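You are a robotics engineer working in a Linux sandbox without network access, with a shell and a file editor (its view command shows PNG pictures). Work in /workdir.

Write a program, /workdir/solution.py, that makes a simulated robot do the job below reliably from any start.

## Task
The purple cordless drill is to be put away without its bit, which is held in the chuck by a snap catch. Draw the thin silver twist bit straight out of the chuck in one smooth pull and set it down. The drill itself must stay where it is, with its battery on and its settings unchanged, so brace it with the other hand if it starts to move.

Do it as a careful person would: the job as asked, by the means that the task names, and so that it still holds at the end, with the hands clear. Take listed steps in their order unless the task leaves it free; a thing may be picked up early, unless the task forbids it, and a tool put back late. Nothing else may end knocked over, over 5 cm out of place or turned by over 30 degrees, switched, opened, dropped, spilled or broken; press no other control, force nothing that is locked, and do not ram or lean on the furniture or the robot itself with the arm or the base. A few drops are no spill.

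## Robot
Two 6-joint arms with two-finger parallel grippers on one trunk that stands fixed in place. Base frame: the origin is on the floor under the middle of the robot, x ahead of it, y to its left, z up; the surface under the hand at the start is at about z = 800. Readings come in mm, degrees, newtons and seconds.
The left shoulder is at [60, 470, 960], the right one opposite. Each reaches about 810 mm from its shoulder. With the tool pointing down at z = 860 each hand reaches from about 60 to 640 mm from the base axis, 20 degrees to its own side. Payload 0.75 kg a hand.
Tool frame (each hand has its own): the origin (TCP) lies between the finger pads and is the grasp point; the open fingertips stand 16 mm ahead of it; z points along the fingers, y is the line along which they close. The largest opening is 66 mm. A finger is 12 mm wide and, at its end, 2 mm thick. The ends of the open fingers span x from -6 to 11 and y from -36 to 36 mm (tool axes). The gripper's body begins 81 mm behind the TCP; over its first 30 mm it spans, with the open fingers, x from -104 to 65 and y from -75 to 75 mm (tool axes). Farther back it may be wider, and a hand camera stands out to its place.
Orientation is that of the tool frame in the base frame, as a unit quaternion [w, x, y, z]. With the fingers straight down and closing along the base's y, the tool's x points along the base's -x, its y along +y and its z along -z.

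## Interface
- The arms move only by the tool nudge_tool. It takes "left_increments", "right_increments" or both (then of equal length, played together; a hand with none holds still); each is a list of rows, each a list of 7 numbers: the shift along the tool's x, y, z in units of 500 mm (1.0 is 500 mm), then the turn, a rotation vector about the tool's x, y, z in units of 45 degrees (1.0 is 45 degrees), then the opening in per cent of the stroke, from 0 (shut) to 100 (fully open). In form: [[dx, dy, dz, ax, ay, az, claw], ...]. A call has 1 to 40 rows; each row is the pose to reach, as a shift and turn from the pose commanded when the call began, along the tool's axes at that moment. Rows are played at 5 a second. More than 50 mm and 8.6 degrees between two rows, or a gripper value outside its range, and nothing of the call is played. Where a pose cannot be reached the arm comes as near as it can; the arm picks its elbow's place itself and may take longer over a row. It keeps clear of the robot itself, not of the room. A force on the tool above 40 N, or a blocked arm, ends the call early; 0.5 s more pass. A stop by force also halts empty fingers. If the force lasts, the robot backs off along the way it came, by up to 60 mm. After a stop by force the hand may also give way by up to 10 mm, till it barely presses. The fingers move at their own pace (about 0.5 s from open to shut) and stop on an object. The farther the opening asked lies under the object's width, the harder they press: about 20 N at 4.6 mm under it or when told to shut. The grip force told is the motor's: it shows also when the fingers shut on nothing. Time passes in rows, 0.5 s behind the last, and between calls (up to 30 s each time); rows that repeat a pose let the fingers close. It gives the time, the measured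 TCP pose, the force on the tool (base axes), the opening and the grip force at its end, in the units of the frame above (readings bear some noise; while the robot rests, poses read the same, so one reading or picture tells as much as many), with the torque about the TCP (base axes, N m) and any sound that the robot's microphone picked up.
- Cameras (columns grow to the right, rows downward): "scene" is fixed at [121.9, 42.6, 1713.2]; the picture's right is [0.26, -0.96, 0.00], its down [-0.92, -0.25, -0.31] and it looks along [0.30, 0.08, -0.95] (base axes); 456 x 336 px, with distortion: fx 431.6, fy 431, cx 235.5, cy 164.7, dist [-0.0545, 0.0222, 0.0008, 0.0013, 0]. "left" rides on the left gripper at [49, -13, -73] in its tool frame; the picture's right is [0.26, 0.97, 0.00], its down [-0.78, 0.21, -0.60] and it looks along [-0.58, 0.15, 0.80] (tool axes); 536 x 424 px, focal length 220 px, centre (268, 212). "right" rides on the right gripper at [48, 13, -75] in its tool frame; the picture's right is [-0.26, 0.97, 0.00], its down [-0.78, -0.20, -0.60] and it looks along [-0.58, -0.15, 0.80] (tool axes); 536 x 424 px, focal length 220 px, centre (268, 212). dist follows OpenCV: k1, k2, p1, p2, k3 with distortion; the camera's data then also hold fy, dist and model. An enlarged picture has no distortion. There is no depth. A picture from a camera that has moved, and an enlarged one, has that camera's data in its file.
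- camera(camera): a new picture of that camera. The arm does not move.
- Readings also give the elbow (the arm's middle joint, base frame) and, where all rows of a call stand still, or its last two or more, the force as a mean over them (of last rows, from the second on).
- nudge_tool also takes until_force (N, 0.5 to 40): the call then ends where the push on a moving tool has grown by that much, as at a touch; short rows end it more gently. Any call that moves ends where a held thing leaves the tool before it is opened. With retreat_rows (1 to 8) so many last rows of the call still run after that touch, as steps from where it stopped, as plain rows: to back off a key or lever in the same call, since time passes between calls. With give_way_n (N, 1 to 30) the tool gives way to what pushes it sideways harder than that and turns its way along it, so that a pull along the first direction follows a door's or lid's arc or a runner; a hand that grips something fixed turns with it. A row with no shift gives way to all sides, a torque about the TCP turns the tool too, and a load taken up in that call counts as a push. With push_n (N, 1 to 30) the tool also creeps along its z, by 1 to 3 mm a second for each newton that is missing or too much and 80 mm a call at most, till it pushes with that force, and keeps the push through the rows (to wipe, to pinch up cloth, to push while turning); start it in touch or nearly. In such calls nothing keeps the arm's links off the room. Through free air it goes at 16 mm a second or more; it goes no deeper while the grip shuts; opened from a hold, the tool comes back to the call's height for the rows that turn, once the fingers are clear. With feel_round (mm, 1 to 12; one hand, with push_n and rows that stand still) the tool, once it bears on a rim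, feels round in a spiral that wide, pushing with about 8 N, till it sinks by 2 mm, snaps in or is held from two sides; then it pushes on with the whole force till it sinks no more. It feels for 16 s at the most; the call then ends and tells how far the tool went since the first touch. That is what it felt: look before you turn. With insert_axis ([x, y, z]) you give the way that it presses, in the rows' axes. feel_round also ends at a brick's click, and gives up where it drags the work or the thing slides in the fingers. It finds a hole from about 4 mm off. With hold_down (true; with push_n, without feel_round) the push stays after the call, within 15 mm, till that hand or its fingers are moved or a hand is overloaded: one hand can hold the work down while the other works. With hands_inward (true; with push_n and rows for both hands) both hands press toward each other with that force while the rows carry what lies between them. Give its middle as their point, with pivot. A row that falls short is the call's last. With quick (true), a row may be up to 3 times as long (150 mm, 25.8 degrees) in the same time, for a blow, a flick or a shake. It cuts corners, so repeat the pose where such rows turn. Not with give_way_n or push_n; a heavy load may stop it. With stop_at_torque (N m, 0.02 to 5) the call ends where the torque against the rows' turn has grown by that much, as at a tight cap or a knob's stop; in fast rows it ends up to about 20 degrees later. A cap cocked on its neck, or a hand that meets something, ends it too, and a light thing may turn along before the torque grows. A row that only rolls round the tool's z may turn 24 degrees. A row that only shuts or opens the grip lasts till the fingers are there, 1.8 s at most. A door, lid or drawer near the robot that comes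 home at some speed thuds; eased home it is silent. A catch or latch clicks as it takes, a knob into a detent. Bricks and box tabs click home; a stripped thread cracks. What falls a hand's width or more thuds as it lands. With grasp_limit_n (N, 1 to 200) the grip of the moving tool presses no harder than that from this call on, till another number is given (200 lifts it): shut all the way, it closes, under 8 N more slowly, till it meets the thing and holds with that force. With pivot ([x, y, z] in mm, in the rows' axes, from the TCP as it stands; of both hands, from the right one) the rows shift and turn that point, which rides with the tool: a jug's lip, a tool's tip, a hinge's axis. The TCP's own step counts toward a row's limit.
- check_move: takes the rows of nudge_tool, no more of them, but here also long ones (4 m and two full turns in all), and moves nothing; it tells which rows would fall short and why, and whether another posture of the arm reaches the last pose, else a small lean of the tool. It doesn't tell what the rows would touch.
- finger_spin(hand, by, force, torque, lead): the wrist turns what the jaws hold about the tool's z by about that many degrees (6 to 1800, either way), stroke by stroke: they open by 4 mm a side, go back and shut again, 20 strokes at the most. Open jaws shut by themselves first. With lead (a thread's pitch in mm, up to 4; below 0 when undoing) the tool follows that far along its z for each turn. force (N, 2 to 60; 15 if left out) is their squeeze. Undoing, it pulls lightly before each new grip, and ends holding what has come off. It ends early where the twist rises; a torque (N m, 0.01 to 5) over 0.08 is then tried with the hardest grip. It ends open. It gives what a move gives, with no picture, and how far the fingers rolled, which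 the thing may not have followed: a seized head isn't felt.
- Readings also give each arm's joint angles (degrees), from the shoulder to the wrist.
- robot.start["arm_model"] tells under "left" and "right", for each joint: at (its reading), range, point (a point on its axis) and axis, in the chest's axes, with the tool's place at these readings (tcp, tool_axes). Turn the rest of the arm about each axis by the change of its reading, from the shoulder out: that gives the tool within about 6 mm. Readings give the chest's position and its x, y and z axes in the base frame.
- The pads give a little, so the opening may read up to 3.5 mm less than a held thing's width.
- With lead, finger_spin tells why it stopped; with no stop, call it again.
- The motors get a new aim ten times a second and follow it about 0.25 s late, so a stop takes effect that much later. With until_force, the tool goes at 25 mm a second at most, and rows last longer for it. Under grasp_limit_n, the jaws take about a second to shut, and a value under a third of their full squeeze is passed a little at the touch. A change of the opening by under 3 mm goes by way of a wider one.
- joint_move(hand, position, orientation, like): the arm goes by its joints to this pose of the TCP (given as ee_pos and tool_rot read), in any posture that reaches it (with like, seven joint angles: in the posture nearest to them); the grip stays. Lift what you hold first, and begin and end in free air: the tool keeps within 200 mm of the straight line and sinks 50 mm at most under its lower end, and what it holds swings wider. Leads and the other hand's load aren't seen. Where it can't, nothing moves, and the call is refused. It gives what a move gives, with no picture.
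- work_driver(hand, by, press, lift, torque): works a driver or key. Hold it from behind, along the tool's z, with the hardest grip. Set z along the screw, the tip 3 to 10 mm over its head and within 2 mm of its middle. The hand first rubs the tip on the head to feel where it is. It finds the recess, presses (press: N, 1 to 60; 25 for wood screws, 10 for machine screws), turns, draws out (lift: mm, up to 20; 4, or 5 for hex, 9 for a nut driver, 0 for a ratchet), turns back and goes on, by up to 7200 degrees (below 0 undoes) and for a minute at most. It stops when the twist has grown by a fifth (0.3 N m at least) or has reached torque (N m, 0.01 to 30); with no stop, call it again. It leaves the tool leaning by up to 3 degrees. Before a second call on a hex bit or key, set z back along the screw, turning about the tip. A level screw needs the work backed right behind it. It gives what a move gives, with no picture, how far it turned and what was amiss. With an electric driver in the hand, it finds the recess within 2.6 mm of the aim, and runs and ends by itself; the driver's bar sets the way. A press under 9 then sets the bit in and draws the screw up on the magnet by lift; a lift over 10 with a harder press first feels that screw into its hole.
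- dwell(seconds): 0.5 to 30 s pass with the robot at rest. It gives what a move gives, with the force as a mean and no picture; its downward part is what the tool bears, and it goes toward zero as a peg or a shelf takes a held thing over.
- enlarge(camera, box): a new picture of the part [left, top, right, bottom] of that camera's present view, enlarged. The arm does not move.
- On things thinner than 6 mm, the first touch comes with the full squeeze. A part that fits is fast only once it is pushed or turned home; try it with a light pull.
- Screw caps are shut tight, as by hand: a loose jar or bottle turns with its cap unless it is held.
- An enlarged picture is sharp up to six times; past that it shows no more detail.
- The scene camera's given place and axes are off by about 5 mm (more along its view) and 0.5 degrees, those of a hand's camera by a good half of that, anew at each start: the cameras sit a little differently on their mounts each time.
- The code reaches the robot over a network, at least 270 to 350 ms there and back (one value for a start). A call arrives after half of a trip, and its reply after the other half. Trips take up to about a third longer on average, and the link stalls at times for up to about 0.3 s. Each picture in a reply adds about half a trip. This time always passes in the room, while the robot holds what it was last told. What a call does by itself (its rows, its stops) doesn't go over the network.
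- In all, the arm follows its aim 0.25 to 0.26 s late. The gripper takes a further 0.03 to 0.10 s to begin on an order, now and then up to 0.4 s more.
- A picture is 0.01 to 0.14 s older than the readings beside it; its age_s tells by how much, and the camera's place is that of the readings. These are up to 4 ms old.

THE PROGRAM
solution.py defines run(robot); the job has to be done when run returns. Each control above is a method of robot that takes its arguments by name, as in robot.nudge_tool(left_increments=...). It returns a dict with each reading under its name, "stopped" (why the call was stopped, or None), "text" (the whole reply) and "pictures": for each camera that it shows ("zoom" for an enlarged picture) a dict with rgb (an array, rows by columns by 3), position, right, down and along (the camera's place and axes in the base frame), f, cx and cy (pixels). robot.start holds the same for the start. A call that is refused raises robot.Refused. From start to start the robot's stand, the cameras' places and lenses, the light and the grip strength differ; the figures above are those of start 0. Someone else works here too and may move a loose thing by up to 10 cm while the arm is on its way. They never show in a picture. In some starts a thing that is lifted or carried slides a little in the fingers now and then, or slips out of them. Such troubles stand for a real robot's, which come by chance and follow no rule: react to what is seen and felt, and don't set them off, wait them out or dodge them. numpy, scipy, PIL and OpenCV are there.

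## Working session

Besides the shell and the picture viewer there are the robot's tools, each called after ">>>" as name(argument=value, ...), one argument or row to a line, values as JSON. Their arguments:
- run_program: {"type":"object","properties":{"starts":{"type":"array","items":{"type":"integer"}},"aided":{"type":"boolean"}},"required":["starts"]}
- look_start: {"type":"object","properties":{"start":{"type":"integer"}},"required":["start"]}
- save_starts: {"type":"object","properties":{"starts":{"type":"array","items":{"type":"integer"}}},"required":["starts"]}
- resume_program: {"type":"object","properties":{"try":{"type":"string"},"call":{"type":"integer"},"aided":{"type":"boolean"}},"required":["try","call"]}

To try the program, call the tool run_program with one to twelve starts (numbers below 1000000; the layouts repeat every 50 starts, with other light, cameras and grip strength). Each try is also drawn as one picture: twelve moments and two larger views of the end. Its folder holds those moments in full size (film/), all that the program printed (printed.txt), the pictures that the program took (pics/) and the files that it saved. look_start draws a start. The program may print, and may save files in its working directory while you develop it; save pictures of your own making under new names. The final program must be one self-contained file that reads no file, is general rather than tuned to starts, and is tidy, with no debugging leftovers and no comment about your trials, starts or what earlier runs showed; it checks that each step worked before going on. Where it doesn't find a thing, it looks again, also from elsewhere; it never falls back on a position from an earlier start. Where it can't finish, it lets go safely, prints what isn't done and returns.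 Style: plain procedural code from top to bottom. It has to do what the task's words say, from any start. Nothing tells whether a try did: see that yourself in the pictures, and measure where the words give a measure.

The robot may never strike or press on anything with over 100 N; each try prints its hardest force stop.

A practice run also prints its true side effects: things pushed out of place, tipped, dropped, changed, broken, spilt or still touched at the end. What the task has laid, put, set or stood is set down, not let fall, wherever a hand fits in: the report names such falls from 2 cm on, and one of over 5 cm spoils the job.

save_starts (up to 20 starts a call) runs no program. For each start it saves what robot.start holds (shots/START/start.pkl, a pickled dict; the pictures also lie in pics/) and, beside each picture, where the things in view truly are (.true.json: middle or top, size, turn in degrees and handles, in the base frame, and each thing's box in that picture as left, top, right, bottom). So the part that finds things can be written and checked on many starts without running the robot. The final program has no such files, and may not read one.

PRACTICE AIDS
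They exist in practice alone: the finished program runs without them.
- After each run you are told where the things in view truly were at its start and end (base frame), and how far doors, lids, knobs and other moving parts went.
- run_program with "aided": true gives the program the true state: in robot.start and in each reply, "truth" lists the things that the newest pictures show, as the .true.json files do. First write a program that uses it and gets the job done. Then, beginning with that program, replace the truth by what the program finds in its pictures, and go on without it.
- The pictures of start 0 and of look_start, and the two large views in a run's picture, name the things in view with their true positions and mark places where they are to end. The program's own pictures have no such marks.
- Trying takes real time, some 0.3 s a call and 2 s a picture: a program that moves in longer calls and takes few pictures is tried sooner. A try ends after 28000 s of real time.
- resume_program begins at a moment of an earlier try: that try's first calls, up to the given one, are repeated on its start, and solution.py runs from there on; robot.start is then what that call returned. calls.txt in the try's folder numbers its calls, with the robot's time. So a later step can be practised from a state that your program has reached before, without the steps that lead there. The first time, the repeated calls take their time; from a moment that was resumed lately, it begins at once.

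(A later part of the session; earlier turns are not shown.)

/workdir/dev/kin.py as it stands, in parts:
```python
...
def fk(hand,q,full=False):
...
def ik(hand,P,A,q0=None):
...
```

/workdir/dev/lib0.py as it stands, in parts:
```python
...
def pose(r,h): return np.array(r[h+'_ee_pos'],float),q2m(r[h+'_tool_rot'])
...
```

View /workdir/tmp/m.png

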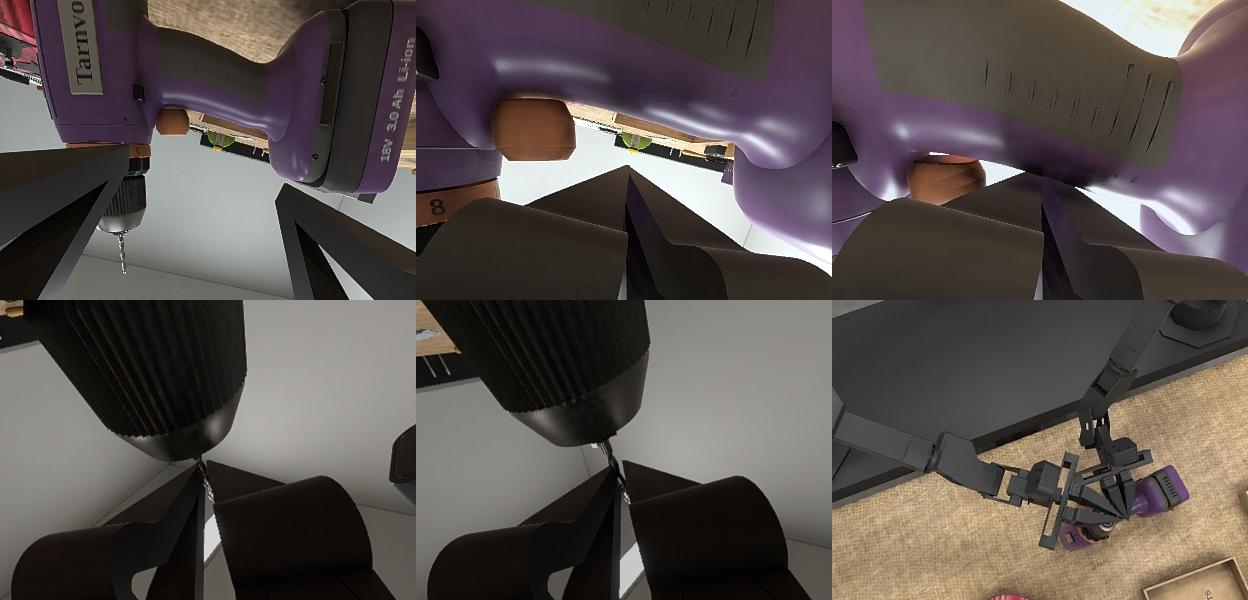

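```bash
cd /workdir/dev; cat > v8.py <<'E'
from lib0 import *
import kin,sys
np.set_printoptions(precision=2,linewidth=200)
I=[0,1,3,4,5,6]
def jac(h,q):
    P,A=kin.fk(h,q);J=[]
    for j in I:
        q2=np.array(q,float);q2[j]+=.01;p,a=kin.fk(h,q2);J.append(np.r_[(p-P)/1000,Rot.from_matrix(a@A.T).as_rotvec()]/np.radians(.01))
    return np.array(J).T
def rows(run):
    log,moves=pickle.load(open(f'../runs/{run}/log.pkl','rb'))
    for tag,h,(P,A),r in moves:
        p,a=pose(r,h);q=np.array(r[h+'_joint angles']);J=jac(h,q)
        q0,_=kin.ik(h,p,a,q);q1,_=kin.ik(h,P,A,q)
        yield tag,h,(q1-q0)[I],J.T@np.r_[r[h+'_wrist_force'],r[h+'_ft_torque']],r,(q0-q)[I]
if __name__=='__main__':
  for run in ('011_start5','013_start1'):
    for tag,h,dq,tau,r,e in rows(run):
        if tag in('pull','press','shut','l3'):print(tag,h[0],dq,tau,r[h+'_ft_torque'])
    print(e)
E
python3 v8.py
```

```text
shut l [-0.01 -0.37 -0.42  0.16 -0.17 -0.19] [ 0.73 -3.05  0.28 -0.2  -1.17  0.02] [0.07, 0.13, 0.03]
pull l [-0.1  -1.42 -0.24  0.18  0.67 -0.31] [ 0.62  1.49  1.89 -0.12  0.24  0.04] [-0.3, -0.27, 0.1]
pull l [-0.1  -2.03 -0.04  0.42  0.37 -0.35] [ 0.46  4.53  1.21 -0.21  1.44 -0.03] [-0.29, -0.4, -0.08]
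pull l [-0.32 -2.54 -0.02  0.13  0.09 -0.2 ] [ 1.    6.65  2.31 -0.22  2.27  0.1 ] [-0.35, -0.24, 0.06]
pull l [-0.44 -3.13 -0.01  0.12 -0.01  0.01] [ 1.67  7.85  2.61 -0.41  2.68  0.09] [-0.37, -0.27, 0.13]
pull l [-0.65 -3.63 -0.04 -0.08 -0.22  0.06] [ 1.52 10.51  3.82 -0.36  3.67  0.12] [-0.37, -0.23, 0.08]
pull l [-0.47 -3.97 -0.19  0.41 -0.36 -0.13] [ 2.04 12.19  3.92 -0.55  4.25  0.12] [-0.38, -0.26, 0.04]
pull l [-0.42 -4.31 -0.28 -0.02 -0.38 -0.1 ] [ 1.41 12.75  4.5  -0.3   4.43  0.16] [-0.4, -0.21, 0.08]
pull l [-0.36 -4.56 -0.48 -0.2  -0.51 -0.09] [ 0.36 13.68  5.02 -0.01  4.77  0.15] [-0.35, -0.18, 0.01]
[ 0.06  0.01  0.07  0.07 -0.03 -0.09]
l3 l [-0.18  0.59 -0.61 -0.13  0.01 -0.54] [-1.72 -1.67  2.28  1.12  2.09  0.13] [0.0, -0.13, 0.36]
press l [-0.13  0.53 -0.37 -0.11  0.26 -0.11] [-0.92 -1.57  1.58  0.74  1.32  0.03] [-0.01, 0.12, 0.04]
press l [-0.03  1.14 -0.27  0.21 -0.04 -0.31] [-1.02 -3.92  1.43  0.75  2.08  0.05] [-0.09, 0.36, -0.14]
press l [ 0.14  1.93 -0.26  0.66 -0.31 -0.38] [-2.13 -6.29  0.04  0.35  2.94  0.09] [-0.13, 0.42, -0.15]
press l [ 0.33  2.74 -0.23  0.94 -0.55 -0.41] [-2.82 -9.6  -0.85  0.06  4.23  0.08] [-0.17, 0.46, -0.28]
press l [ 0.54  3.4   0.11  1.01 -0.94 -0.05] [ -3.17 -11.67  -1.91  -0.25   4.99   0.01] [-0.04, 0.53, -0.16]
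shut r [-0.01 -0.8  -0.19  0.25 -0.39 -0.15] [ 0.67 -2.93 -0.06 -0.08 -0.6   0.05] [-0.3, 0.29, -0.06]
pull r [ 0.44 -2.18 -1.12 -0.05  0.5  -0.67] [-1.6   3.73  6.16  0.33  0.98  0.03] [0.4, -0.27, 0.05]
pull r [ 0.63 -2.74 -1.39 -0.12  0.32 -0.59] [-1.74  5.65  7.96  0.4   1.68  0.04] [0.39, -0.25, -0.03]
pull r [ 0.88 -3.25 -1.68  0.34  0.06 -0.68] [-2.4   7.86  9.5   0.44  2.43 -0.02] [0.35, -0.3, 0.02]
pull r [ 1.08 -3.81 -1.79  0.42 -0.3  -0.65] [-2.74  9.56 10.44  0.45  2.96 -0.06] [0.36, -0.36, 0.05]
pull r [ 1.17 -4.31 -2.08  0.3  -0.38 -0.46] [-2.99 12.51 12.5   0.48  3.92 -0.09] [0.33, -0.38, 0.03]
pull r [ 1.21 -4.8  -2.34  0.29 -0.49 -0.19] [-3.34 13.92 13.38  0.46  4.4  -0.15] [0.26, -0.4, 0.05]
pull r [ 1.16 -5.18 -2.52  0.15 -0.73  0.23] [-3.49 15.06 14.7   0.43  4.85 -0.2 ] [0.23, -0.44, 0.04]
pull r [ 1.2  -5.63 -2.7   0.49 -0.77 -0.24] [-3.42 17.01 15.43  0.4   5.37 -0.21] [0.23, -0.45, 0.04]
[ 0.03  0.03 -0.   -0.1  -0.12  0.13]
```

```bash
cd /workdir; ls; ls dev runs; cat dev/lib0.py; cat dev/vis.py
```

```text
dev
pics
runs
shots
solution.py
start0
tmp
dev:
e1.py
e2.py
e3.py
e4.py
e5.py
e6.py
e7.py
kin.py
lib0.py
mont.py
t1.py
v1.py
v2.py
v3.py
v4.py
v5.py
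v6.py
v7.py
v8.py
vis.py
zpics.pkl

runs:
002_start1
005_start5
006_start5
007_start5
008_start5
009_start5
010_start5
011_start5
012_start4
013_start1
import numpy as np, pickle
from scipy.spatial.transform import Rotation as Rot
np.set_printoptions(precision=1,suppress=True,linewidth=160)
def unit(v):
    v=np.asarray(v,float); return v/np.linalg.norm(v)
def frame(z,x):
    z=unit(z);x=np.array(x,float);x=unit(x-z*(x@z))
    return np.column_stack([x,np.cross(z,x),z])
def q2m(q): return Rot.from_quat([q[1],q[2],q[3],q[0]]).as_matrix()
def m2q(m):
    q=Rot.from_matrix(m).as_quat(); return [float(q[3]),float(q[0]),float(q[1]),float(q[2])]
def pose(r,h): return np.array(r[h+'_ee_pos'],float),q2m(r[h+'_tool_rot'])
class St: pass
def init(robot):
    s=St(); s.robot=robot; s.r=robot.start; s.cmd={h:pose(s.r,h) for h in('left','right')}; s.claw={'left':100,'right':100}; s.log=[]; s.moves=[]; s.verbose=False; return s
def show(s,h,tag=''):
    r=s.r;p,A=pose(r,h);cp,cA=s.cmd[h]
    print(f"{tag} t={r['time']} {h} pos",p,'err',p-cp,'rot err',np.degrees(Rot.from_matrix(A@cA.T).as_rotvec()),'F',r[h+'_wrist_force'],'w',r[h+'_gripper_width'],r[h+'_gripper_force'],'q',np.round(r[h+'_joint angles']),'stop',r['stopped'])
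def rows_to(s,h,P,A,claw,step=40,astep=7,hold=0):
    p,a=s.cmd[h]; d=a.T@(np.array(P)-p); rv=np.degrees(Rot.from_matrix(a.T@A).as_rotvec())
    n=max(1,int(np.ceil(max(np.linalg.norm(d)/step,np.linalg.norm(rv)/astep))))
    rows=[[*(d*k/n/500),*(rv*k/n/45),claw] for k in range(1,n+1)]
    return [[float(v) for v in r] for r in rows+[rows[-1]]*hold]
def move(s,h,P,A=None,claw=None,step=40,astep=7,hold=0,tag='',**kw):
    if A is None: A=s.cmd[h][1]
    if claw is None: claw=s.claw[h]
    s.claw[h]=claw
    s.r=s.robot.nudge_tool(**{h+'_increments':rows_to(s,h,P,A,claw,step,astep,hold)},**kw)
    s.cmd[h]=(np.array(P,float),A); s.moves.append((tag,h,s.cmd[h],s.r))
    if s.verbose: show(s,h,tag)
    if s.r['stopped'] and 'measured one' in s.r['stopped']: s.cmd[h]=pose(s.r,h)
    return s.r
def snap(s,c,tag=''):
    r=s.robot.camera(camera=c); s.log.append((tag,r)); return r
def zoom(s,c,box,tag=''):
    r=s.robot.enlarge(camera=c,box=box); s.log.append((tag,r)); return r
def truth(r,name):
    for t in r.get('truth',[]):
        if t['name']==name: return t
def project(p,X):
    d=np.asarray(X,float)-p['position']; z=d@p['along']
    return np.stack([p['cx']+p['f']*(d@p['right'])/z,p['cy']+p['f']*(d@p['down'])/z],-1)

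def save(s): pickle.dump((s.log,s.moves),open('log.pkl','wb'))
def zoom_at(s,c,p,X,half,tag=''):
    u=project(p,X);h,w=p['rgb'].shape[:2];a=half*w/h
    x=int(np.clip(u[0]-a,0,w-2*a));y=int(np.clip(u[1]-half,0,h-2*half))
    return zoom(s,c,[x,y,int(x+2*a),y+2*half],tag)
def tr(r):
    for n in ('cordless drill','twist bit','drill chuck'):
        t=truth(r,n)
        if t: print('    ',n,t['centre'],t.get('yaw'),t.get('tilt'),t.get('axis'),t.get('now'),end='')
    print()
def jmove(s,h,P,A,like=None,tag=''):
    kw={} if like is None else {'like':[float(v) for v in like]}
    s.r=s.robot.joint_move(hand=h,position=[float(v) for v in P],orientation=m2q(A),**kw)
    s.cmd[h]=(np.array(P,float),A); s.moves.append((tag,h,s.cmd[h],s.r))
    if s.verbose: show(s,h,tag)
    return s.r
def align(s,robot,N,ax,GRIP,backs=(45,18,0,0,0)):
    mount=mount_of(robot.start['pictures']['left'],*pose(robot.start,'left'))
    box=[130,10,430,247];d=None;doubt=30
    for k,back in enumerate(backs):
        pic=zoom(s,'left',box)['pictures']['zoom'];p=in_tool(pic,mount)
        if d is None:
            d,sh=find_fingers(p,s.r['left_gripper_width']);print('fingers',d,sh);mount['position']=mount['position']-d;p=in_tool(pic,mount)
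        P,A=pose(s.r,'left')
        n,a,sh=find_chuck(p,A.T@(N-P),A.T@ax,doubt);doubt=10
        N=P+A@n;g=n+a*20
        print('chuck',g-GRIP,np.degrees(a[1:]),sh,bit_share(p,n,a,3,30),N)
        if k==len(backs)-1:break
        dR=frame(np.cross(-a,np.cross([0,0,1],-a)),-a)
        want=P+A@g-A@dR@(GRIP+[0,0,back]);cp,cA=s.cmd['left']
        move(s,'left',cp+want-P,cA@dR,claw=100 if back>20 else 35,hold=2,step=15,tag='servo')
    s.mount=mount
    return N
def approach(s,N,ax):
    G=N+ax*22;up=np.array([0,0,1.])
    d=unit(np.r_[G[:2]-[60,470],0]); h=unit(d-ax*(d@ax)); A=frame(h,-ax)
    P=G-h*90+[0,0,110]
    jmove(s,'left',P,frame(d*.7-up*.7,-up),[45,0,0,100,0,20,0],'45')
    jmove(s,'left',P,frame(d,-up),[45,0,0,130,0,-20,0],'90')
    jmove(s,'left',P,A,[45,0,0,130,0,-45,0],'90')
    move(s,'left',G-h*70,A,claw=100,hold=2,tag='standoff')
def sounds(r): return [l for l in r['text'].split('\n') if not l.startswith(('left','right','chest','time'))]
UP=np.array([0,0,1.])
SH={'left':np.array([60,470,960.]),'right':np.array([60,-470,960.])}
def radial(h,P): return unit((P-SH[h])*[1,1,0])
def pitched(d,p,x=None):
    z=d*np.cos(np.radians(p))-UP*np.sin(np.radians(p))
    return frame(z,-UP-d*.3 if x is None else x)
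def align_r(s,robot,N,ax,GRIP,pitch,backs=(45,18,0,0,0)):
    mount=mount_of(robot.start['pictures']['right'],*pose(robot.start,'right'))
    box=[106,10,406,247];d=None;doubt=30
    for k,back in enumerate(backs):
        pic=zoom(s,'right',box)['pictures']['zoom'];p=in_tool(pic,mount)
        if d is None:
            d,sh=find_fingers(p,s.r['right_gripper_width']);print('fingers',d,sh);mount['position']=mount['position']-d;p=in_tool(pic,mount)
        P,A=pose(s.r,'right')
        n,a,sh=find_chuck(p,A.T@(N-P),A.T@ax,doubt);doubt=10
        N=P+A@n;g=n+a*21
        print('chuck',g-GRIP,np.degrees(a[1:]),round(sh,2),round(bit_share(p,n,a,3,30),2),N)
        if k==len(backs)-1:break
        An=pitched(radial('right',P+A@g),pitch,-A@a)
        want=P+A@g-An@(GRIP+[0,0,back]);cp,cA=s.cmd['right']
        move(s,'right',cp+want-P,An,claw=100 if back>20 else 35,hold=2,step=15,tag='servo')
    s.mount=mount
    return N
import cv2

BIT_OUT = 35.0


def in_tool(pic, mount):
    """A hand camera's picture with the camera's place given in the tool frame."""
    return {**pic, **mount}


def mount_of(pic, place, axes):
    mount = {k: axes.T @ pic[k] for k in ("right", "down", "along")}
    mount["position"] = axes.T @ (pic["position"] - place)
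    return mount


def shade(pic, blur):
    return cv2.GaussianBlur(np.sqrt(pic["rgb"].astype(np.float32).mean(axis=2)), (0, 0), blur)


def sample(image, uv):
    uv = uv.astype(np.float32)
    return cv2.remap(image, uv[..., 0], uv[..., 1], cv2.INTER_LINEAR, borderMode=cv2.BORDER_REPLICATE)


def inside(pic, uv, margin=3):
    h, w = pic["rgb"].shape[:2]
    return (uv[..., 0] > margin) & (uv[..., 0] < w - margin) & (uv[..., 1] > margin) & (uv[..., 1] < h - margin)


def outline_pixels(pic, outline):
    """Pixels of an outline and its normals there, which point to the brighter side."""
    points, tangents, outward = outline
    uv = project(pic, points)
    t = project(pic, points + 0.1 * tangents) - uv
    n = np.column_stack([t[:, 1], -t[:, 0]]) / np.linalg.norm(t, axis=1)[:, None]
    return uv, n * np.sign(((project(pic, points + 0.1 * outward) - uv) * n).sum(axis=1))[:, None]


def best_shift(pic, outlines, span):
    """Slides each outline over the picture; gives the best one's index and its shift in pixels."""
    k = 150.0 / pic["f"]
    small = cv2.GaussianBlur(cv2.resize(shade(pic, 0.5 / k), None, fx=k, fy=k), (0, 0), 0.7)
    s = int(span * k)
    gx, gy = (np.pad(cv2.Sobel(small, cv2.CV_32F, a, 1 - a) / 8, 2 * s + 1) for a in (1, 0))
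    best = (-np.inf, 0, np.zeros(2))
    for i, outline in enumerate(outlines):
        uv, normals = outline_pixels(pic, outline)
        score = np.zeros((2 * s + 1, 2 * s + 1), np.float32)
        for (u, v), n in zip(np.round((uv + 0.5) * k - 0.5).astype(int) + s + 1, normals.astype(np.float32)):
            if 0 <= u < gx.shape[1] - 2 * s and 0 <= v < gx.shape[0] - 2 * s:
                x, y = gx[v:v + 2 * s + 1, u:u + 2 * s + 1], gy[v:v + 2 * s + 1, u:u + 2 * s + 1]
                score += np.clip(x * n[0] + y * n[1] - np.abs(x * n[1] - y * n[0]), 0, 0.45)
        v, u = np.unravel_index(score.argmax(), score.shape)
        if score[v, u] > best[0]:
            best = (score[v, u], i, np.array([u - s, v - s]) / k)
    return best[1:]


def fit_outline(pic, outline_at, x, prior):
    """Moves the parameters x till the outline lies on edges; gives them and the share of it that does."""
    image = shade(pic, 0.9)
    px = pic["f"] / 220.0
    for reach in (5, 4, 3, 2, 1.5, 1.5):
        uv, n = outline_pixels(pic, outline_at(x))
        steps = np.arange(-reach * px - 1, reach * px + 1.01, 0.25)
        across = uv[:, None] + n[:, None] * steps[:, None]
        side = np.column_stack([-n[:, 1], n[:, 0]])[:, None]
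        profile = np.mean([sample(image, across + side * o) for o in (-2, -1, 0, 1, 2)], axis=0)
        rise, steps = profile[:, 8:] - profile[:, :-8], steps[4:-4]
        at = np.argmax(rise * np.exp(-0.5 * (steps / (reach * px)) ** 2), axis=1)
        seen = inside(pic, uv) & (rise[np.arange(len(at)), at] > 0.15)
        edge = uv + n * steps[at, None]

        def misfit(y):
            return np.r_[((project(pic, outline_at(y)[0]) - edge) * n).sum(axis=1) * seen / px, prior(y)]

        r = misfit(x)
        slopes = np.column_stack([(misfit(x + 1e-3 * e) - r) * 1e3 for e in np.eye(len(x))])
        step = np.zeros(len(x))
        for _ in range(8):
            weight = 1 / np.sqrt(1 + ((r + slopes @ step) * 4 / reach) ** 2)
            weight[len(seen):] = 1
            step = -np.linalg.lstsq(slopes * weight[:, None], r * weight, rcond=None)[0]
        x = x + step
    return x, np.mean(seen & (np.abs(misfit(x)[:len(seen)]) < 0.7))


def shifted(pic, point, shift):
    """The point at the same depth that shows so many pixels away."""
    depth = (point - pic["position"]) @ pic["along"]
    return point + (pic["right"] * shift[0] + pic["down"] * shift[1]) * depth / pic["f"]


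def finger_outline(width, offset):
    points, tangents, outward = [], [], []
    for s in (-1, 1):
        y = s * width / 2
        near, far = np.array([8.7, y, 16.0]), np.array([-1.2, y, 16.1])
        back = near + [0, 2.1 * s, 0]
        for a, b, out in ((near, far, [0, -s, 0]), (far, far + [-10.3, 2.8 * s, -30], [0, -s, 0]),
                          (back, back + [5.1, 10.2 * s, -25], [1, 0, 0.6])):
            for f in np.linspace(0.15, 0.85, 8):
                points.append(a + f * (b - a) + offset)
                tangents.append(unit(b - a))
                outward.append(out)
    return np.array(points), np.array(tangents), np.array(outward, float)


def find_fingers(pic, width):
    """How far from their given place the fingers show, in the tool frame, and how well they fit."""
    tip = np.array([4.0, 0, 16])
    guesses = [unit(tip - pic["position"]) * d for d in np.arange(-12, 12.1, 1.5)]
    i, shift = best_shift(pic, [finger_outline(width, g) for g in guesses], 0.12 * pic["f"])
    x = shifted(pic, tip + guesses[i], shift) - tip
    return fit_outline(pic, lambda y: finger_outline(width, y), x, lambda y: y * 0.01)


def chuck_outline(nose, axis, eye):
    """The sides of the chuck's sleeve and cone and the cone's two rims, as seen from the eye."""
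    height = (eye - nose) @ axis
    u = eye - nose - height * axis
    distance = np.linalg.norm(u)
    u = u / distance
    v = np.cross(axis, u)
    points, tangents, outward = [], [], []
    for ta, ra, tb, rb, count in ((-44.3, 22.3, -22.3, 21.7, 10), (-22.3, 21.5, -8.7, 16.1, 8)):
        slope = (rb - ra) / (tb - ta)
        c = np.clip((ra + slope * (height - ta)) / distance, -0.99, 0.99)
        f = np.linspace(0.12, 0.88, count)[:, None]
        for s in (-1, 1):
            e = c * u + s * np.sqrt(1 - c * c) * v
            points.append(nose + axis * (ta + f * (tb - ta)) + e * (ra + f * (rb - ra)))
            tangents.append(np.tile(axis + slope * e, (count, 1)))
            outward.append(np.tile(e, (count, 1)))
    for t, r, angles in ((-22.3, 21.5, np.linspace(-60, 60, 12)), (-8.7, 16.1, [-72, -64, -56, -48, 48, 56, 64, 72])):
        a = np.radians(angles)[:, None]
        e = np.cos(a) * u + np.sin(a) * v
        points.append(nose + axis * t + e * r)
        tangents.append(np.cos(a) * v - np.sin(a) * u)
        outward.append(np.tile(axis, (len(a), 1)))
    return np.vstack(points), np.vstack(tangents), np.vstack(outward)


def find_chuck(pic, nose, axis, doubt):
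    """The chuck's nose and axis, sought within doubt (mm) of a guess, and how well it fits."""
    eye = pic["position"]
    sight = unit(nose - eye)
    side = unit(np.cross(axis, sight))
    ahead = np.cross(side, axis)
    distance = np.linalg.norm(nose - eye)
    scales = np.exp(np.arange(-1, 1.01, 1 / max(2, round(doubt / distance / 0.03))) * doubt / distance)
    guesses = [(eye + (nose - eye) * k, lean) for k in scales for lean in (-0.09, 0, 0.09)]
    outlines = [chuck_outline(n, unit(axis + side * lean), eye) for n, lean in guesses]
    i, shift = best_shift(pic, outlines, doubt / distance * pic["f"])
    middle = guesses[i][0] - 22 * axis
    x = np.r_[shifted(pic, middle, shift) + 22 * axis, guesses[i][1], 0]

    def axis_at(y):
        return unit(axis + side * y[3] + ahead * y[4])

    x, share = fit_outline(pic, lambda y: chuck_outline(y[:3], axis_at(y), eye), x, lambda y: y[3:] * [1, 6])
    return x[:3], axis_at(x), share


def bit_share(pic, root, axis, start, end):
    """The share of a stretch of a line along which something as thin as the bit stands out."""
    points = root + axis * np.linspace(start, end, 24)[:, None]
    side = unit(np.cross(axis, root - pic["position"]))
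    image = shade(pic, 0.7)
    cut = np.arange(-5, 5.01, 0.25)
    profile = sample(image, project(pic, points[:, None] + side * cut[:, None]))
    left, right = profile[:, cut < -3].mean(axis=1), profile[:, cut > 3].mean(axis=1)
    core = profile[:, np.abs(cut) < 1.8]
    stands_out = np.maximum(np.minimum(left, right) - core.min(axis=1), core.max(axis=1) - np.maximum(left, right))
    return np.mean((stands_out > 0.5) & inside(pic, project(pic, points)))
```

```bash
cd /workdir; cat dev/e7.py; cat dev/kin.py; cat dev/v8.py; cat dev/mont.py
```

```text
def run(robot):
    s=init(robot)
    ch=truth(robot.start,'drill chuck'); N=np.array(ch['pivot']); ax=unit([.0085,.245,.9695])
    u=unit(ax*[1,1,0]);v=np.cross(u,UP)
    H=N+u*62;H[2]=875
    A=pitched(v,22)
    move(s,'right',[250,-250,1100],tag='right away')
    move(s,'left',H-v*150+UP*160,pitched(v,50),tag='l1')
    move(s,'left',H-v*90+UP*45,A,hold=2,tag='l2');snap(s,'left')
    s.verbose=True
    T=H+A[:,2]*5-A[:,0]*13
    move(s,'left',T+UP*25,claw=0,hold=2,tag='l3');snap(s,'left')
    for dz in (8,0,-8,-16,-24):
        move(s,'left',T+UP*dz,hold=1,tag='press')
    tr(snap(s,'left'))
    s.verbose=False
    G=N+ax*21;d=radial('right',G);P=G-d*110+UP*70
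    jmove(s,'right',P-d*30,pitched(d,55),[55,20,0,80,0,50,0],'55')
    jmove(s,'right',P,pitched(d,25),[55,20,0,80,0,10,0],'55')
    jmove(s,'right',P,pitched(d,-4),[55,20,0,80,0,-20,0],'55')
    move(s,'right',G-d*75,pitched(d,-4,-ax),hold=2,tag='standoff')
    align_r(s,robot,N,ax,np.array([3.8,0,9]),-4)
    s.verbose=True
    P,A=s.cmd['right']
    move(s,'right',P,claw=0,hold=4,tag='shut');tr(snap(s,'right'))
    for k in range(2,10):
        r=move(s,'right',P+ax*10*k,hold=1,tag='pull'); print(sounds(r),r['left_wrist_force'],end='')
        tr(snap(s,'right'))
        if r['stopped']:break
    snap(s,'scene')
    save(s)
import numpy as np, pickle
from scipy.spatial.transform import Rotation as Rot
from scipy.optimize import least_squares
S=pickle.load(open('/workdir/shots/0/start.pkl','rb'))
def fk(hand,q,full=False):
    m=S['arm_model'][hand]; R=np.eye(3); t=np.zeros(3); pts=[]
    for j in range(7):
        a=np.array(m['axis'][j]); p=np.array(m['point'][j])
        pts.append(R@p+t+[0,0,960])
        if np.linalg.norm(a)<.5: continue
        Rj=Rot.from_rotvec(a/np.linalg.norm(a)*np.radians(q[j]-m['at'][j])).as_matrix()
        t=t+R@(p-Rj@p); R=R@Rj
    P=R@np.array(m['tcp'])+t+[0,0,960]; A=R@np.array(m['tool_axes']).T
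    return (P,A,pts) if full else (P,A)
def ik(hand,P,A,q0=None):
    m=S['arm_model'][hand]; idx=[0,1,3,4,5,6]
    q0=np.array(m['at'] if q0 is None else q0,float)
    lo=np.array([m['range'][j][0] for j in idx]);hi=np.array([m['range'][j][1] for j in idx])
    def f(x):
        q=np.zeros(7);q[idx]=x;p,a=fk(hand,q)
        return np.r_[p-P,200*Rot.from_matrix(a@A.T).as_rotvec()]
    r=least_squares(f,np.clip(q0[idx],lo+.1,hi-.1),bounds=(lo,hi))
    q=np.zeros(7);q[idx]=r.x
    return q,np.linalg.norm(r.fun)
def frame(z,x):
    z=np.array(z,float);z/=np.linalg.norm(z);x=np.array(x,float);x=x-z*(x@z);x/=np.linalg.norm(x)
    return np.column_stack([x,np.cross(z,x),z])
from lib0 import *
import kin,sys
np.set_printoptions(precision=2,linewidth=200)
I=[0,1,3,4,5,6]
def jac(h,q):
    P,A=kin.fk(h,q);J=[]
    for j in I:
        q2=np.array(q,float);q2[j]+=.01;p,a=kin.fk(h,q2);J.append(np.r_[(p-P)/1000,Rot.from_matrix(a@A.T).as_rotvec()]/np.radians(.01))
    return np.array(J).T
def rows(run):
    log,moves=pickle.load(open(f'../runs/{run}/log.pkl','rb'))
    for tag,h,(P,A),r in moves:
        p,a=pose(r,h);q=np.array(r[h+'_joint angles']);J=jac(h,q)
        q0,_=kin.ik(h,p,a,q);q1,_=kin.ik(h,P,A,q)
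        yield tag,h,(q1-q0)[I],J.T@np.r_[r[h+'_wrist_force'],r[h+'_ft_torque']],r,(q0-q)[I]
if __name__=='__main__':
  for run in ('011_start5','013_start1'):
    for tag,h,dq,tau,r,e in rows(run):
        if tag in('pull','press','shut','l3'):print(tag,h[0],dq,tau,r[h+'_ft_torque'])
    print(e)
import sys,cv2,numpy as np
def mont(ims,out,cols=3):
    h=max(i.shape[0] for i in ims);w=max(i.shape[1] for i in ims)
    ims=[cv2.copyMakeBorder(i,0,h-i.shape[0],0,w-i.shape[1],cv2.BORDER_CONSTANT) for i in ims]
    while len(ims)%cols: ims.append(np.zeros_like(ims[0]))
    cv2.imwrite(out,np.vstack([np.hstack(ims[r:r+cols]) for r in range(0,len(ims),cols)]))
if __name__=='__main__':
    mont([cv2.imread(f) for f in sys.argv[2:]],'/workdir/tmp/m.png',int(sys.argv[1]))
```

```bash
cd /workdir; ls runs/013_start1 runs/013_start1/film runs/013_start1/pics | head -80; cat runs/013_start1/printed.txt | cut -c1-260; python3 -c "
import pickle;S=pickle.load(open('shots/0/start.pkl','rb'));print(S['arm_model']);print(S['text'])"; cat shots/0/pics/*scene*.true.json | head -c 5000
```

```text
runs/013_start1:
calls.txt
film
film.png
log.pkl
pics
printed.txt
solution.py

runs/013_start1/film:
00_0s.png
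01_6s.png
02_12s.png
03_18s.png
04_24s.png
05_29s.png
06_29s.png
07_37s.png
08_43s.png
09_49s.png
10_53s.png
11_54s.png

runs/013_start1/pics:
000_left.json
000_left.png
000_right.json
000_right.png
000_scene.json
000_scene.png
005_left.json
005_left.png
007_left.json
007_left.png
014_left.json
014_left.png
021_zoom.json
021_zoom.png
023_zoom.json
023_zoom.png
026_zoom.json
026_zoom.png
028_zoom.json
028_zoom.png
030_zoom.json
030_zoom.png
033_right.json
033_right.png
035_right.json
035_right.png
037_right.json
037_right.png
040_right.json
040_right.png
042_right.json
042_right.png
044_right.json
044_right.png
047_right.json
047_right.png
049_right.json
049_right.png
051_right.json
051_right.png
052_scene.json
052_scene.png
l3 t=8.4 left pos [425.2 111.  911.7] err [-2.4  1.4  1.5] rot err [-0.5  0.1  0.1] F [-7.1, 10.7, 4.6] w 0.1 24.3 q [ 63.  26.   0. 110. -94.  54. 132.] stop None
press t=10.3 left pos [425.9 109.6 895. ] err [-1.7 -0.   1.8] rot err [-0.3  0.2 -0.2] F [-5.6, 7.9, 4.6] w 0.1 24.5 q [ 63.  29.   0. 109. -96.  54. 135.] stop None
press t=11.6 left pos [427.6 109.1 894. ] err [-0.  -0.5  8.8] rot err [-1.  -0.5 -0.1] F [-8.7, 11.7, 10.1] w 0.1 24.8 q [ 63.  29.   0. 109. -97.  55. 136.] stop None
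press t=12.9 left pos [429.8 108.9 894.3] err [ 2.2 -0.7 17.1] rot err [-1.6 -1.4 -0. ] F [-6.8, 12.8, 14.9] w 0.1 24.5 q [ 63.  30.   0. 109. -98.  55. 138.] stop None
press t=14.2 left pos [432.  108.8 894.5] err [ 4.4 -0.8 25.3] rot err [-2.2 -2.1  0.1] F [-8.5, 16.6, 22.1] w 0.1 24.9 q [  62.   30.    0.  109. -100.   56.  139.] stop None
press t=15.5 left pos [435.1 108.2 895. ] err [ 7.5 -1.4 33.8] rot err [-2.7 -2.9  0.4] F [-8.5, 17.1, 26.5] w 0.1 24.8 q [  62.   31.    0.  109. -100.   56.  140.] stop None
     cordless drill [422.0, 72.0, 863.0] -90.0 15 None None     twist bit [436.0, 46.0, 1001.0] -90.0 15 None None     drill chuck [432.0, 37.0, 963.0] None None [0.1, 0.23, 0.97] -0.0
fingers [0.5 0.8 4.4] 0.875
chuck [ 10.5 -24.1  62.2] [-1.1 17. ] 0.52 0.67 [432.   27.1 976.2]
chuck [ 3.1 -9.1 63.8] [-2.2 19.3] 0.93 1.0 [448.6  37.3 976.5]
chuck [-4.5 -0.5 17.1] [-0.2 18.7] 0.96 1.0 [448.6  38.2 978.3]
chuck [-2.4  0.3 -0.7] [ 0.1 18.6] 0.88 0.96 [448.5  38.5 979. ]
chuck [-2.6  0.2 -1.1] [ 0.  18.6] 0.88 0.96 [448.6  38.4 979.1]
shut t=36.8 right pos [ 446.3   37.7 1000.2] err [ -0.5   0.5 -11.7] rot err [-1.1  0.8  0.2] F [-6.0, -6.0, 4.7] w 2.8 31.0 q [ 53.  32.   0.  98.  -0. -42.  -5.] stop None
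     cordless drill [423.0, 70.0, 863.0] -90.0 15 None None     twist bit [438.0, 45.0, 1001.0] -91.0 15 None None     drill chuck [434.0, 36.0, 963.0] None None [0.11, 0.23, 0.97] -0.2
pull t=38.8 right pos [ 450.2   37.9 1000. ] err [  3.2  -4.2 -31.2] rot err [-1.8  2.3 -0.4] F [-8.9, -15.8, -7.7] w 2.8 30.8 q [ 52.  32.   0.  98.   0. -40.  -5.] stop None
[] [0.6, 6.9, 22.3]     cordless drill [424.0, 71.0, 864.0] -90.0 15 None None     twist bit [442.0, 44.0, 1000.0] -91.0 15 None None     drill chuck [437.0, 36.0, 963.0] None None [0.13, 0.22, 0.97] -1.1
pull t=40.9 right pos [ 452.1   39.1 1000.6] err [  5.1  -5.4 -40.3] rot err [-2.6  2.8 -0.7] F [-10.2, -17.6, -10.8] w 2.8 30.9 q [ 52.  31.   0.  97.   0. -38.  -5.] stop None
[] [2.9, 6.6, 20.9]     cordless drill [426.0, 71.0, 864.0] -89.0 15 None None     twist bit [445.0, 45.0, 1001.0] -91.0 15 None None     drill chuck [440.0, 36.0, 964.0] None None [0.13, 0.23, 0.96] -1.8
pull t=42.7 right pos [ 453.8   40.5 1001.2] err [  6.7  -6.5 -49.4] rot err [-3.6  3.2 -0.7] F [-9.4, -18.3, -14.2] w 2.8 31.2 q [ 52.  31.   0.  96.   1. -36.  -6.] stop None
[] [4.4, 6.1, 21.1]     cordless drill [427.0, 71.0, 864.0] -88.0 15 None None     twist bit [447.0, 47.0, 1001.0] -91.0 15 None None     drill chuck [442.0, 38.0, 964.0] None None [0.13, 0.23, 0.96] -2.6
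pull t=44.6 right pos [ 456.1   42.3 1002.1] err [  8.9  -7.1 -58.2] rot err [-4.5  3.8 -0.8] F [-8.3, -17.8, -16.8] w 2.8 31.3 q [ 52.  31.   0.  95.   1. -34.  -6.] stop None
[] [4.5, 6.0, 21.9]     cordless drill [429.0, 72.0, 865.0] -88.0 16 None None     twist bit [449.0, 48.0, 1002.0] -91.0 16 None None     drill chuck [444.0, 39.0, 965.0] None None [0.13, 0.24, 0.96] -3.3
pull t=46.5 right pos [ 457.4   44.3 1003.3] err [ 10.1  -7.6 -66.7] rot err [-5.3  4.2 -1. ] F [-8.1, -18.1, -21.3] w 2.8 31.0 q [ 53.  31.   0.  94.   2. -32.  -7.] stop None
[] [5.3, 6.1, 21.7]     cordless drill [430.0, 73.0, 866.0] -87.0 16 None None     twist bit [450.0, 50.0, 1003.0] -91.0 16 None None     drill chuck [445.0, 41.0, 966.0] None None [0.12, 0.25, 0.96] -4.4
pull t=48.4 right pos [ 458.3   46.9 1004.6] err [ 10.9  -7.4 -75.1] rot err [-6.2  4.5 -1. ] F [-7.3, -18.0, -23.3] w 2.8 30.8 q [ 53.  31.   0.  93.   2. -31.  -8.] stop None
[] [4.8, 5.8, 22.5]     cordless drill [432.0, 74.0, 867.0] -86.0 16 None None     twist bit [451.0, 53.0, 1004.0] -92.0 16 None None     drill chuck [447.0, 43.0, 967.0] None None [0.11, 0.26, 0.96] -5.9
pull t=50.5 right pos [ 458.7   50.2 1007.3] err [ 11.2  -6.6 -82.1] rot err [-7.   4.7 -1.1] F [-8.6, -20.1, -25.2] w 3.2 31.0 q [ 53.  31.   0.  92.   2. -29.  -8.] stop None
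[] [6.1, 5.9, 23.5]     cordless drill [433.0, 74.0, 868.0] -85.0 17 None None     twist bit [451.0, 55.0, 1006.0] -100.0 17 None None     drill chuck [448.0, 44.0, 969.0] None None [0.09, 0.27, 0.96] -14.6
pull t=52.4 right pos [ 459.4   53.6 1009.9] err [ 11.8  -5.6 -89.2] rot err [-7.4  5.2 -0.9] F [-6.9, -17.7, -27.9] w 2.7 31.2 q [ 53.  31.   0.  91.   3. -27.  -8.] stop None
[] [5.8, 6.4, 24.7]     cordless drill [434.0, 74.0, 868.0] -84.0 17 None None     twist bit [451.0, 56.0, 1006.0] -100.0 17 None None     drill chuck [448.0, 45.0, 969.0] None None [0.08, 0.28, 0.96] -14.6
{'left': {'at': [49.6, 3.59, 0.01, 78.03, -0.03, 99.11, 49.5], 'range': [[-175.0, 175.0], [-104.0, 70.0], [0.0, 0.0], [2.0, 178.0], [-175.0, 175.0], [-105.0, 126.0], [-175.0, 175.0]], 'point': [[60.0, 470.0, -48.0], [60.0, 470.0, 0.0], [60.0, 470.0, 0.0], [110.7, 410.4, 295.7], [238.9, 259.7, 324.8], [303.1, 184.4, 339.4], [302.2, 185.4, 234.6]], 'axis': [[0.0, 0.0, -1.0], [0.7616, 0.6481, 0.0], [0.0, 0.0, 0.0], [0.7616, 0.6481, 0.0], [-0.6412, 0.7534, -0.1456], [0.7615, 0.6481, 0.0005], [0.0079, -0.01, 0.9999]], 'slides': [False, False, False, False, False, False, False], 'tcp': [301.5, 186.4, 139.6], 'tool_axes': [[-1.0, 0.0009, 0.0071], [0.001, 0.9999, 0.01], [-0.0071, 0.01, -0.9999]]}, 'right': {'at': [60.67, 20.46, 0.0, 54.4, 0.08, 105.92, 60.6], 'range': [[-175.0, 175.0], [-104.0, 70.0], [0.0, 0.0], [2.0, 178.0], [-175.0, 175.0], [-105.0, 126.0], [-175.0, 175.0]], 'point': [[60.0, -470.0, -48.1], [60.0, -470.0, 0.0], [60.0, -470.0, 0.0], [138.7, -329.9, 260.2], [233.3, -161.6, 312.5], [280.6, -77.5, 338.6], [279.8, -78.6, 233.9]], 'axis': [[0.0, 0.0, 1.0], [-0.8718, 0.4899, 0.0], [0.0, 0.0, 0.0], [-0.8718, 0.4899, 0.0], [0.4729, 0.8415, 0.2612], [-0.872, 0.4896, 0.0014], [-0.0078, -0.0112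, -0.9999]], 'slides': [False, False, False, False, False, False, False], 'tcp': [279.1, -79.7, 138.9], 'tool_axes': [[-1.0, -0.0007, 0.0071], [-0.0007, 0.9999, -0.0111], [-0.007, -0.0112, -0.9999]]}}
time: 0.0
left_ee_pos: [301.8, 186.2, 1099.6]
left_tool_rot: [-0.004, 0.001, 1.0, 0.005]
left_wrist_force: [0.2, 0.3, -0.1]
left_ft_torque: [-0.03, 0.02, 0.02]
left_gripper_width: 66.0
left_gripper_force: 0.1
left_joint angles: [49.6, 3.6, 0.0, 78.0, 0.0, 99.1, 49.5]
left_elbow: [110.5, 411.3, 1255.8]
right_ee_pos: [279.2, -79.7, 1098.9]
right_tool_rot: [-0.004, 0.0, 1.0, -0.005]
right_wrist_force: [0.1, -0.5, -1.6]
right_ft_torque: [0.04, -0.03, -0.01]
right_gripper_width: 66.1
right_gripper_force: 0.1
right_joint angles: [60.7, 20.5, 0.0, 54.4, 0.1, 105.9, 60.6]
right_elbow: [138.5, -330.1, 1217.1]
chest position: [-0.1, -0.0, 960.1]
chest axes: [[1.0, -0.0002, 0.0], [0.0002, 1.0, 0.0], [0.0, 0.0, 1.0]]
{"time_s": 0.0, "things": [{"name": "drill chuck", "centre": [416.0, 90.0, 963.0], "moves": "turns", "axis": [0.01, 0.25, 0.97], "pivot": [416.0, 98.0, 992.0], "now": -0.0, "shut_open": [0.0, 360.0], "box": [238, 126, 264, 153]}, {"name": "drill clutch ring", "centre": [415.0, 83.0, 933.0], "handles": [[415.0, 83.0, 935.0]], "moves": "turns", "axis": [0.01, 0.25, 0.97], "pivot": [415.0, 82.0, 930.0], "now": 300.0, "shut_open": [0.0, 300.0], "box": [239, 133, 269, 160]}, {"name": "drill trigger", "centre": [416.0, 121.0, 897.0], "handles": [[416.0, 123.0, 905.0]], "moves": "slides", "axis": [-0.01, -0.25, -0.97], "now": -0.0, "shut_open": [0.0, 8.0], "box": [228, 141, 240, 151]}, {"name": "drill gear switch", "centre": [414.0, 37.0, 898.0], "handles": [[414.0, 34.0, 899.0]], "moves": "slides", "axis": [-0.01, -0.25, -0.97], "now": 0.0, "shut_open": [0.0, 10.0], "box": [272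, 153, 278, 162]}, {"name": "cordless drill", "centre": [415.0, 123.0, 862.0], "size": [180.0, 75.0, 149.0], "yaw": -92.0, "tilt": 14, "foot_top_z": [768.0, 957.0], "box": [179, 116, 279, 181]}, {"name": "drill battery", "centre": [420.0, 239.0, 859.0], "size": [46.0, 75.0, 112.0], "yaw": -92.0, "tilt": 14, "foot_top_z": [799.0, 919.0], "box": [174, 113, 190, 161]}, {"name": "guitar tone knob", "centre": [570.0, -133.0, 853.0], "handles": [[570.0, -133.0, 855.0]], "moves": "turns", "axis": [0.0, 0.0, -1.0], "pivot": [570.0, -133.0, 845.0], "now": 150.0, "shut_open": [0.0, 300.0]}, {"name": "guitar volume knob", "centre": [598.0, -149.0, 853.0], "handles": [[598.0, -149.0, 855.0]], "moves": "turns", "axis": [0.0, 0.0, -1.0], "pivot": [598.0, -149.0, 845.0], "now": 0.0, "shut_open": [0.0, 300.0], "box": [370, 105, 380, 115]}]}
```

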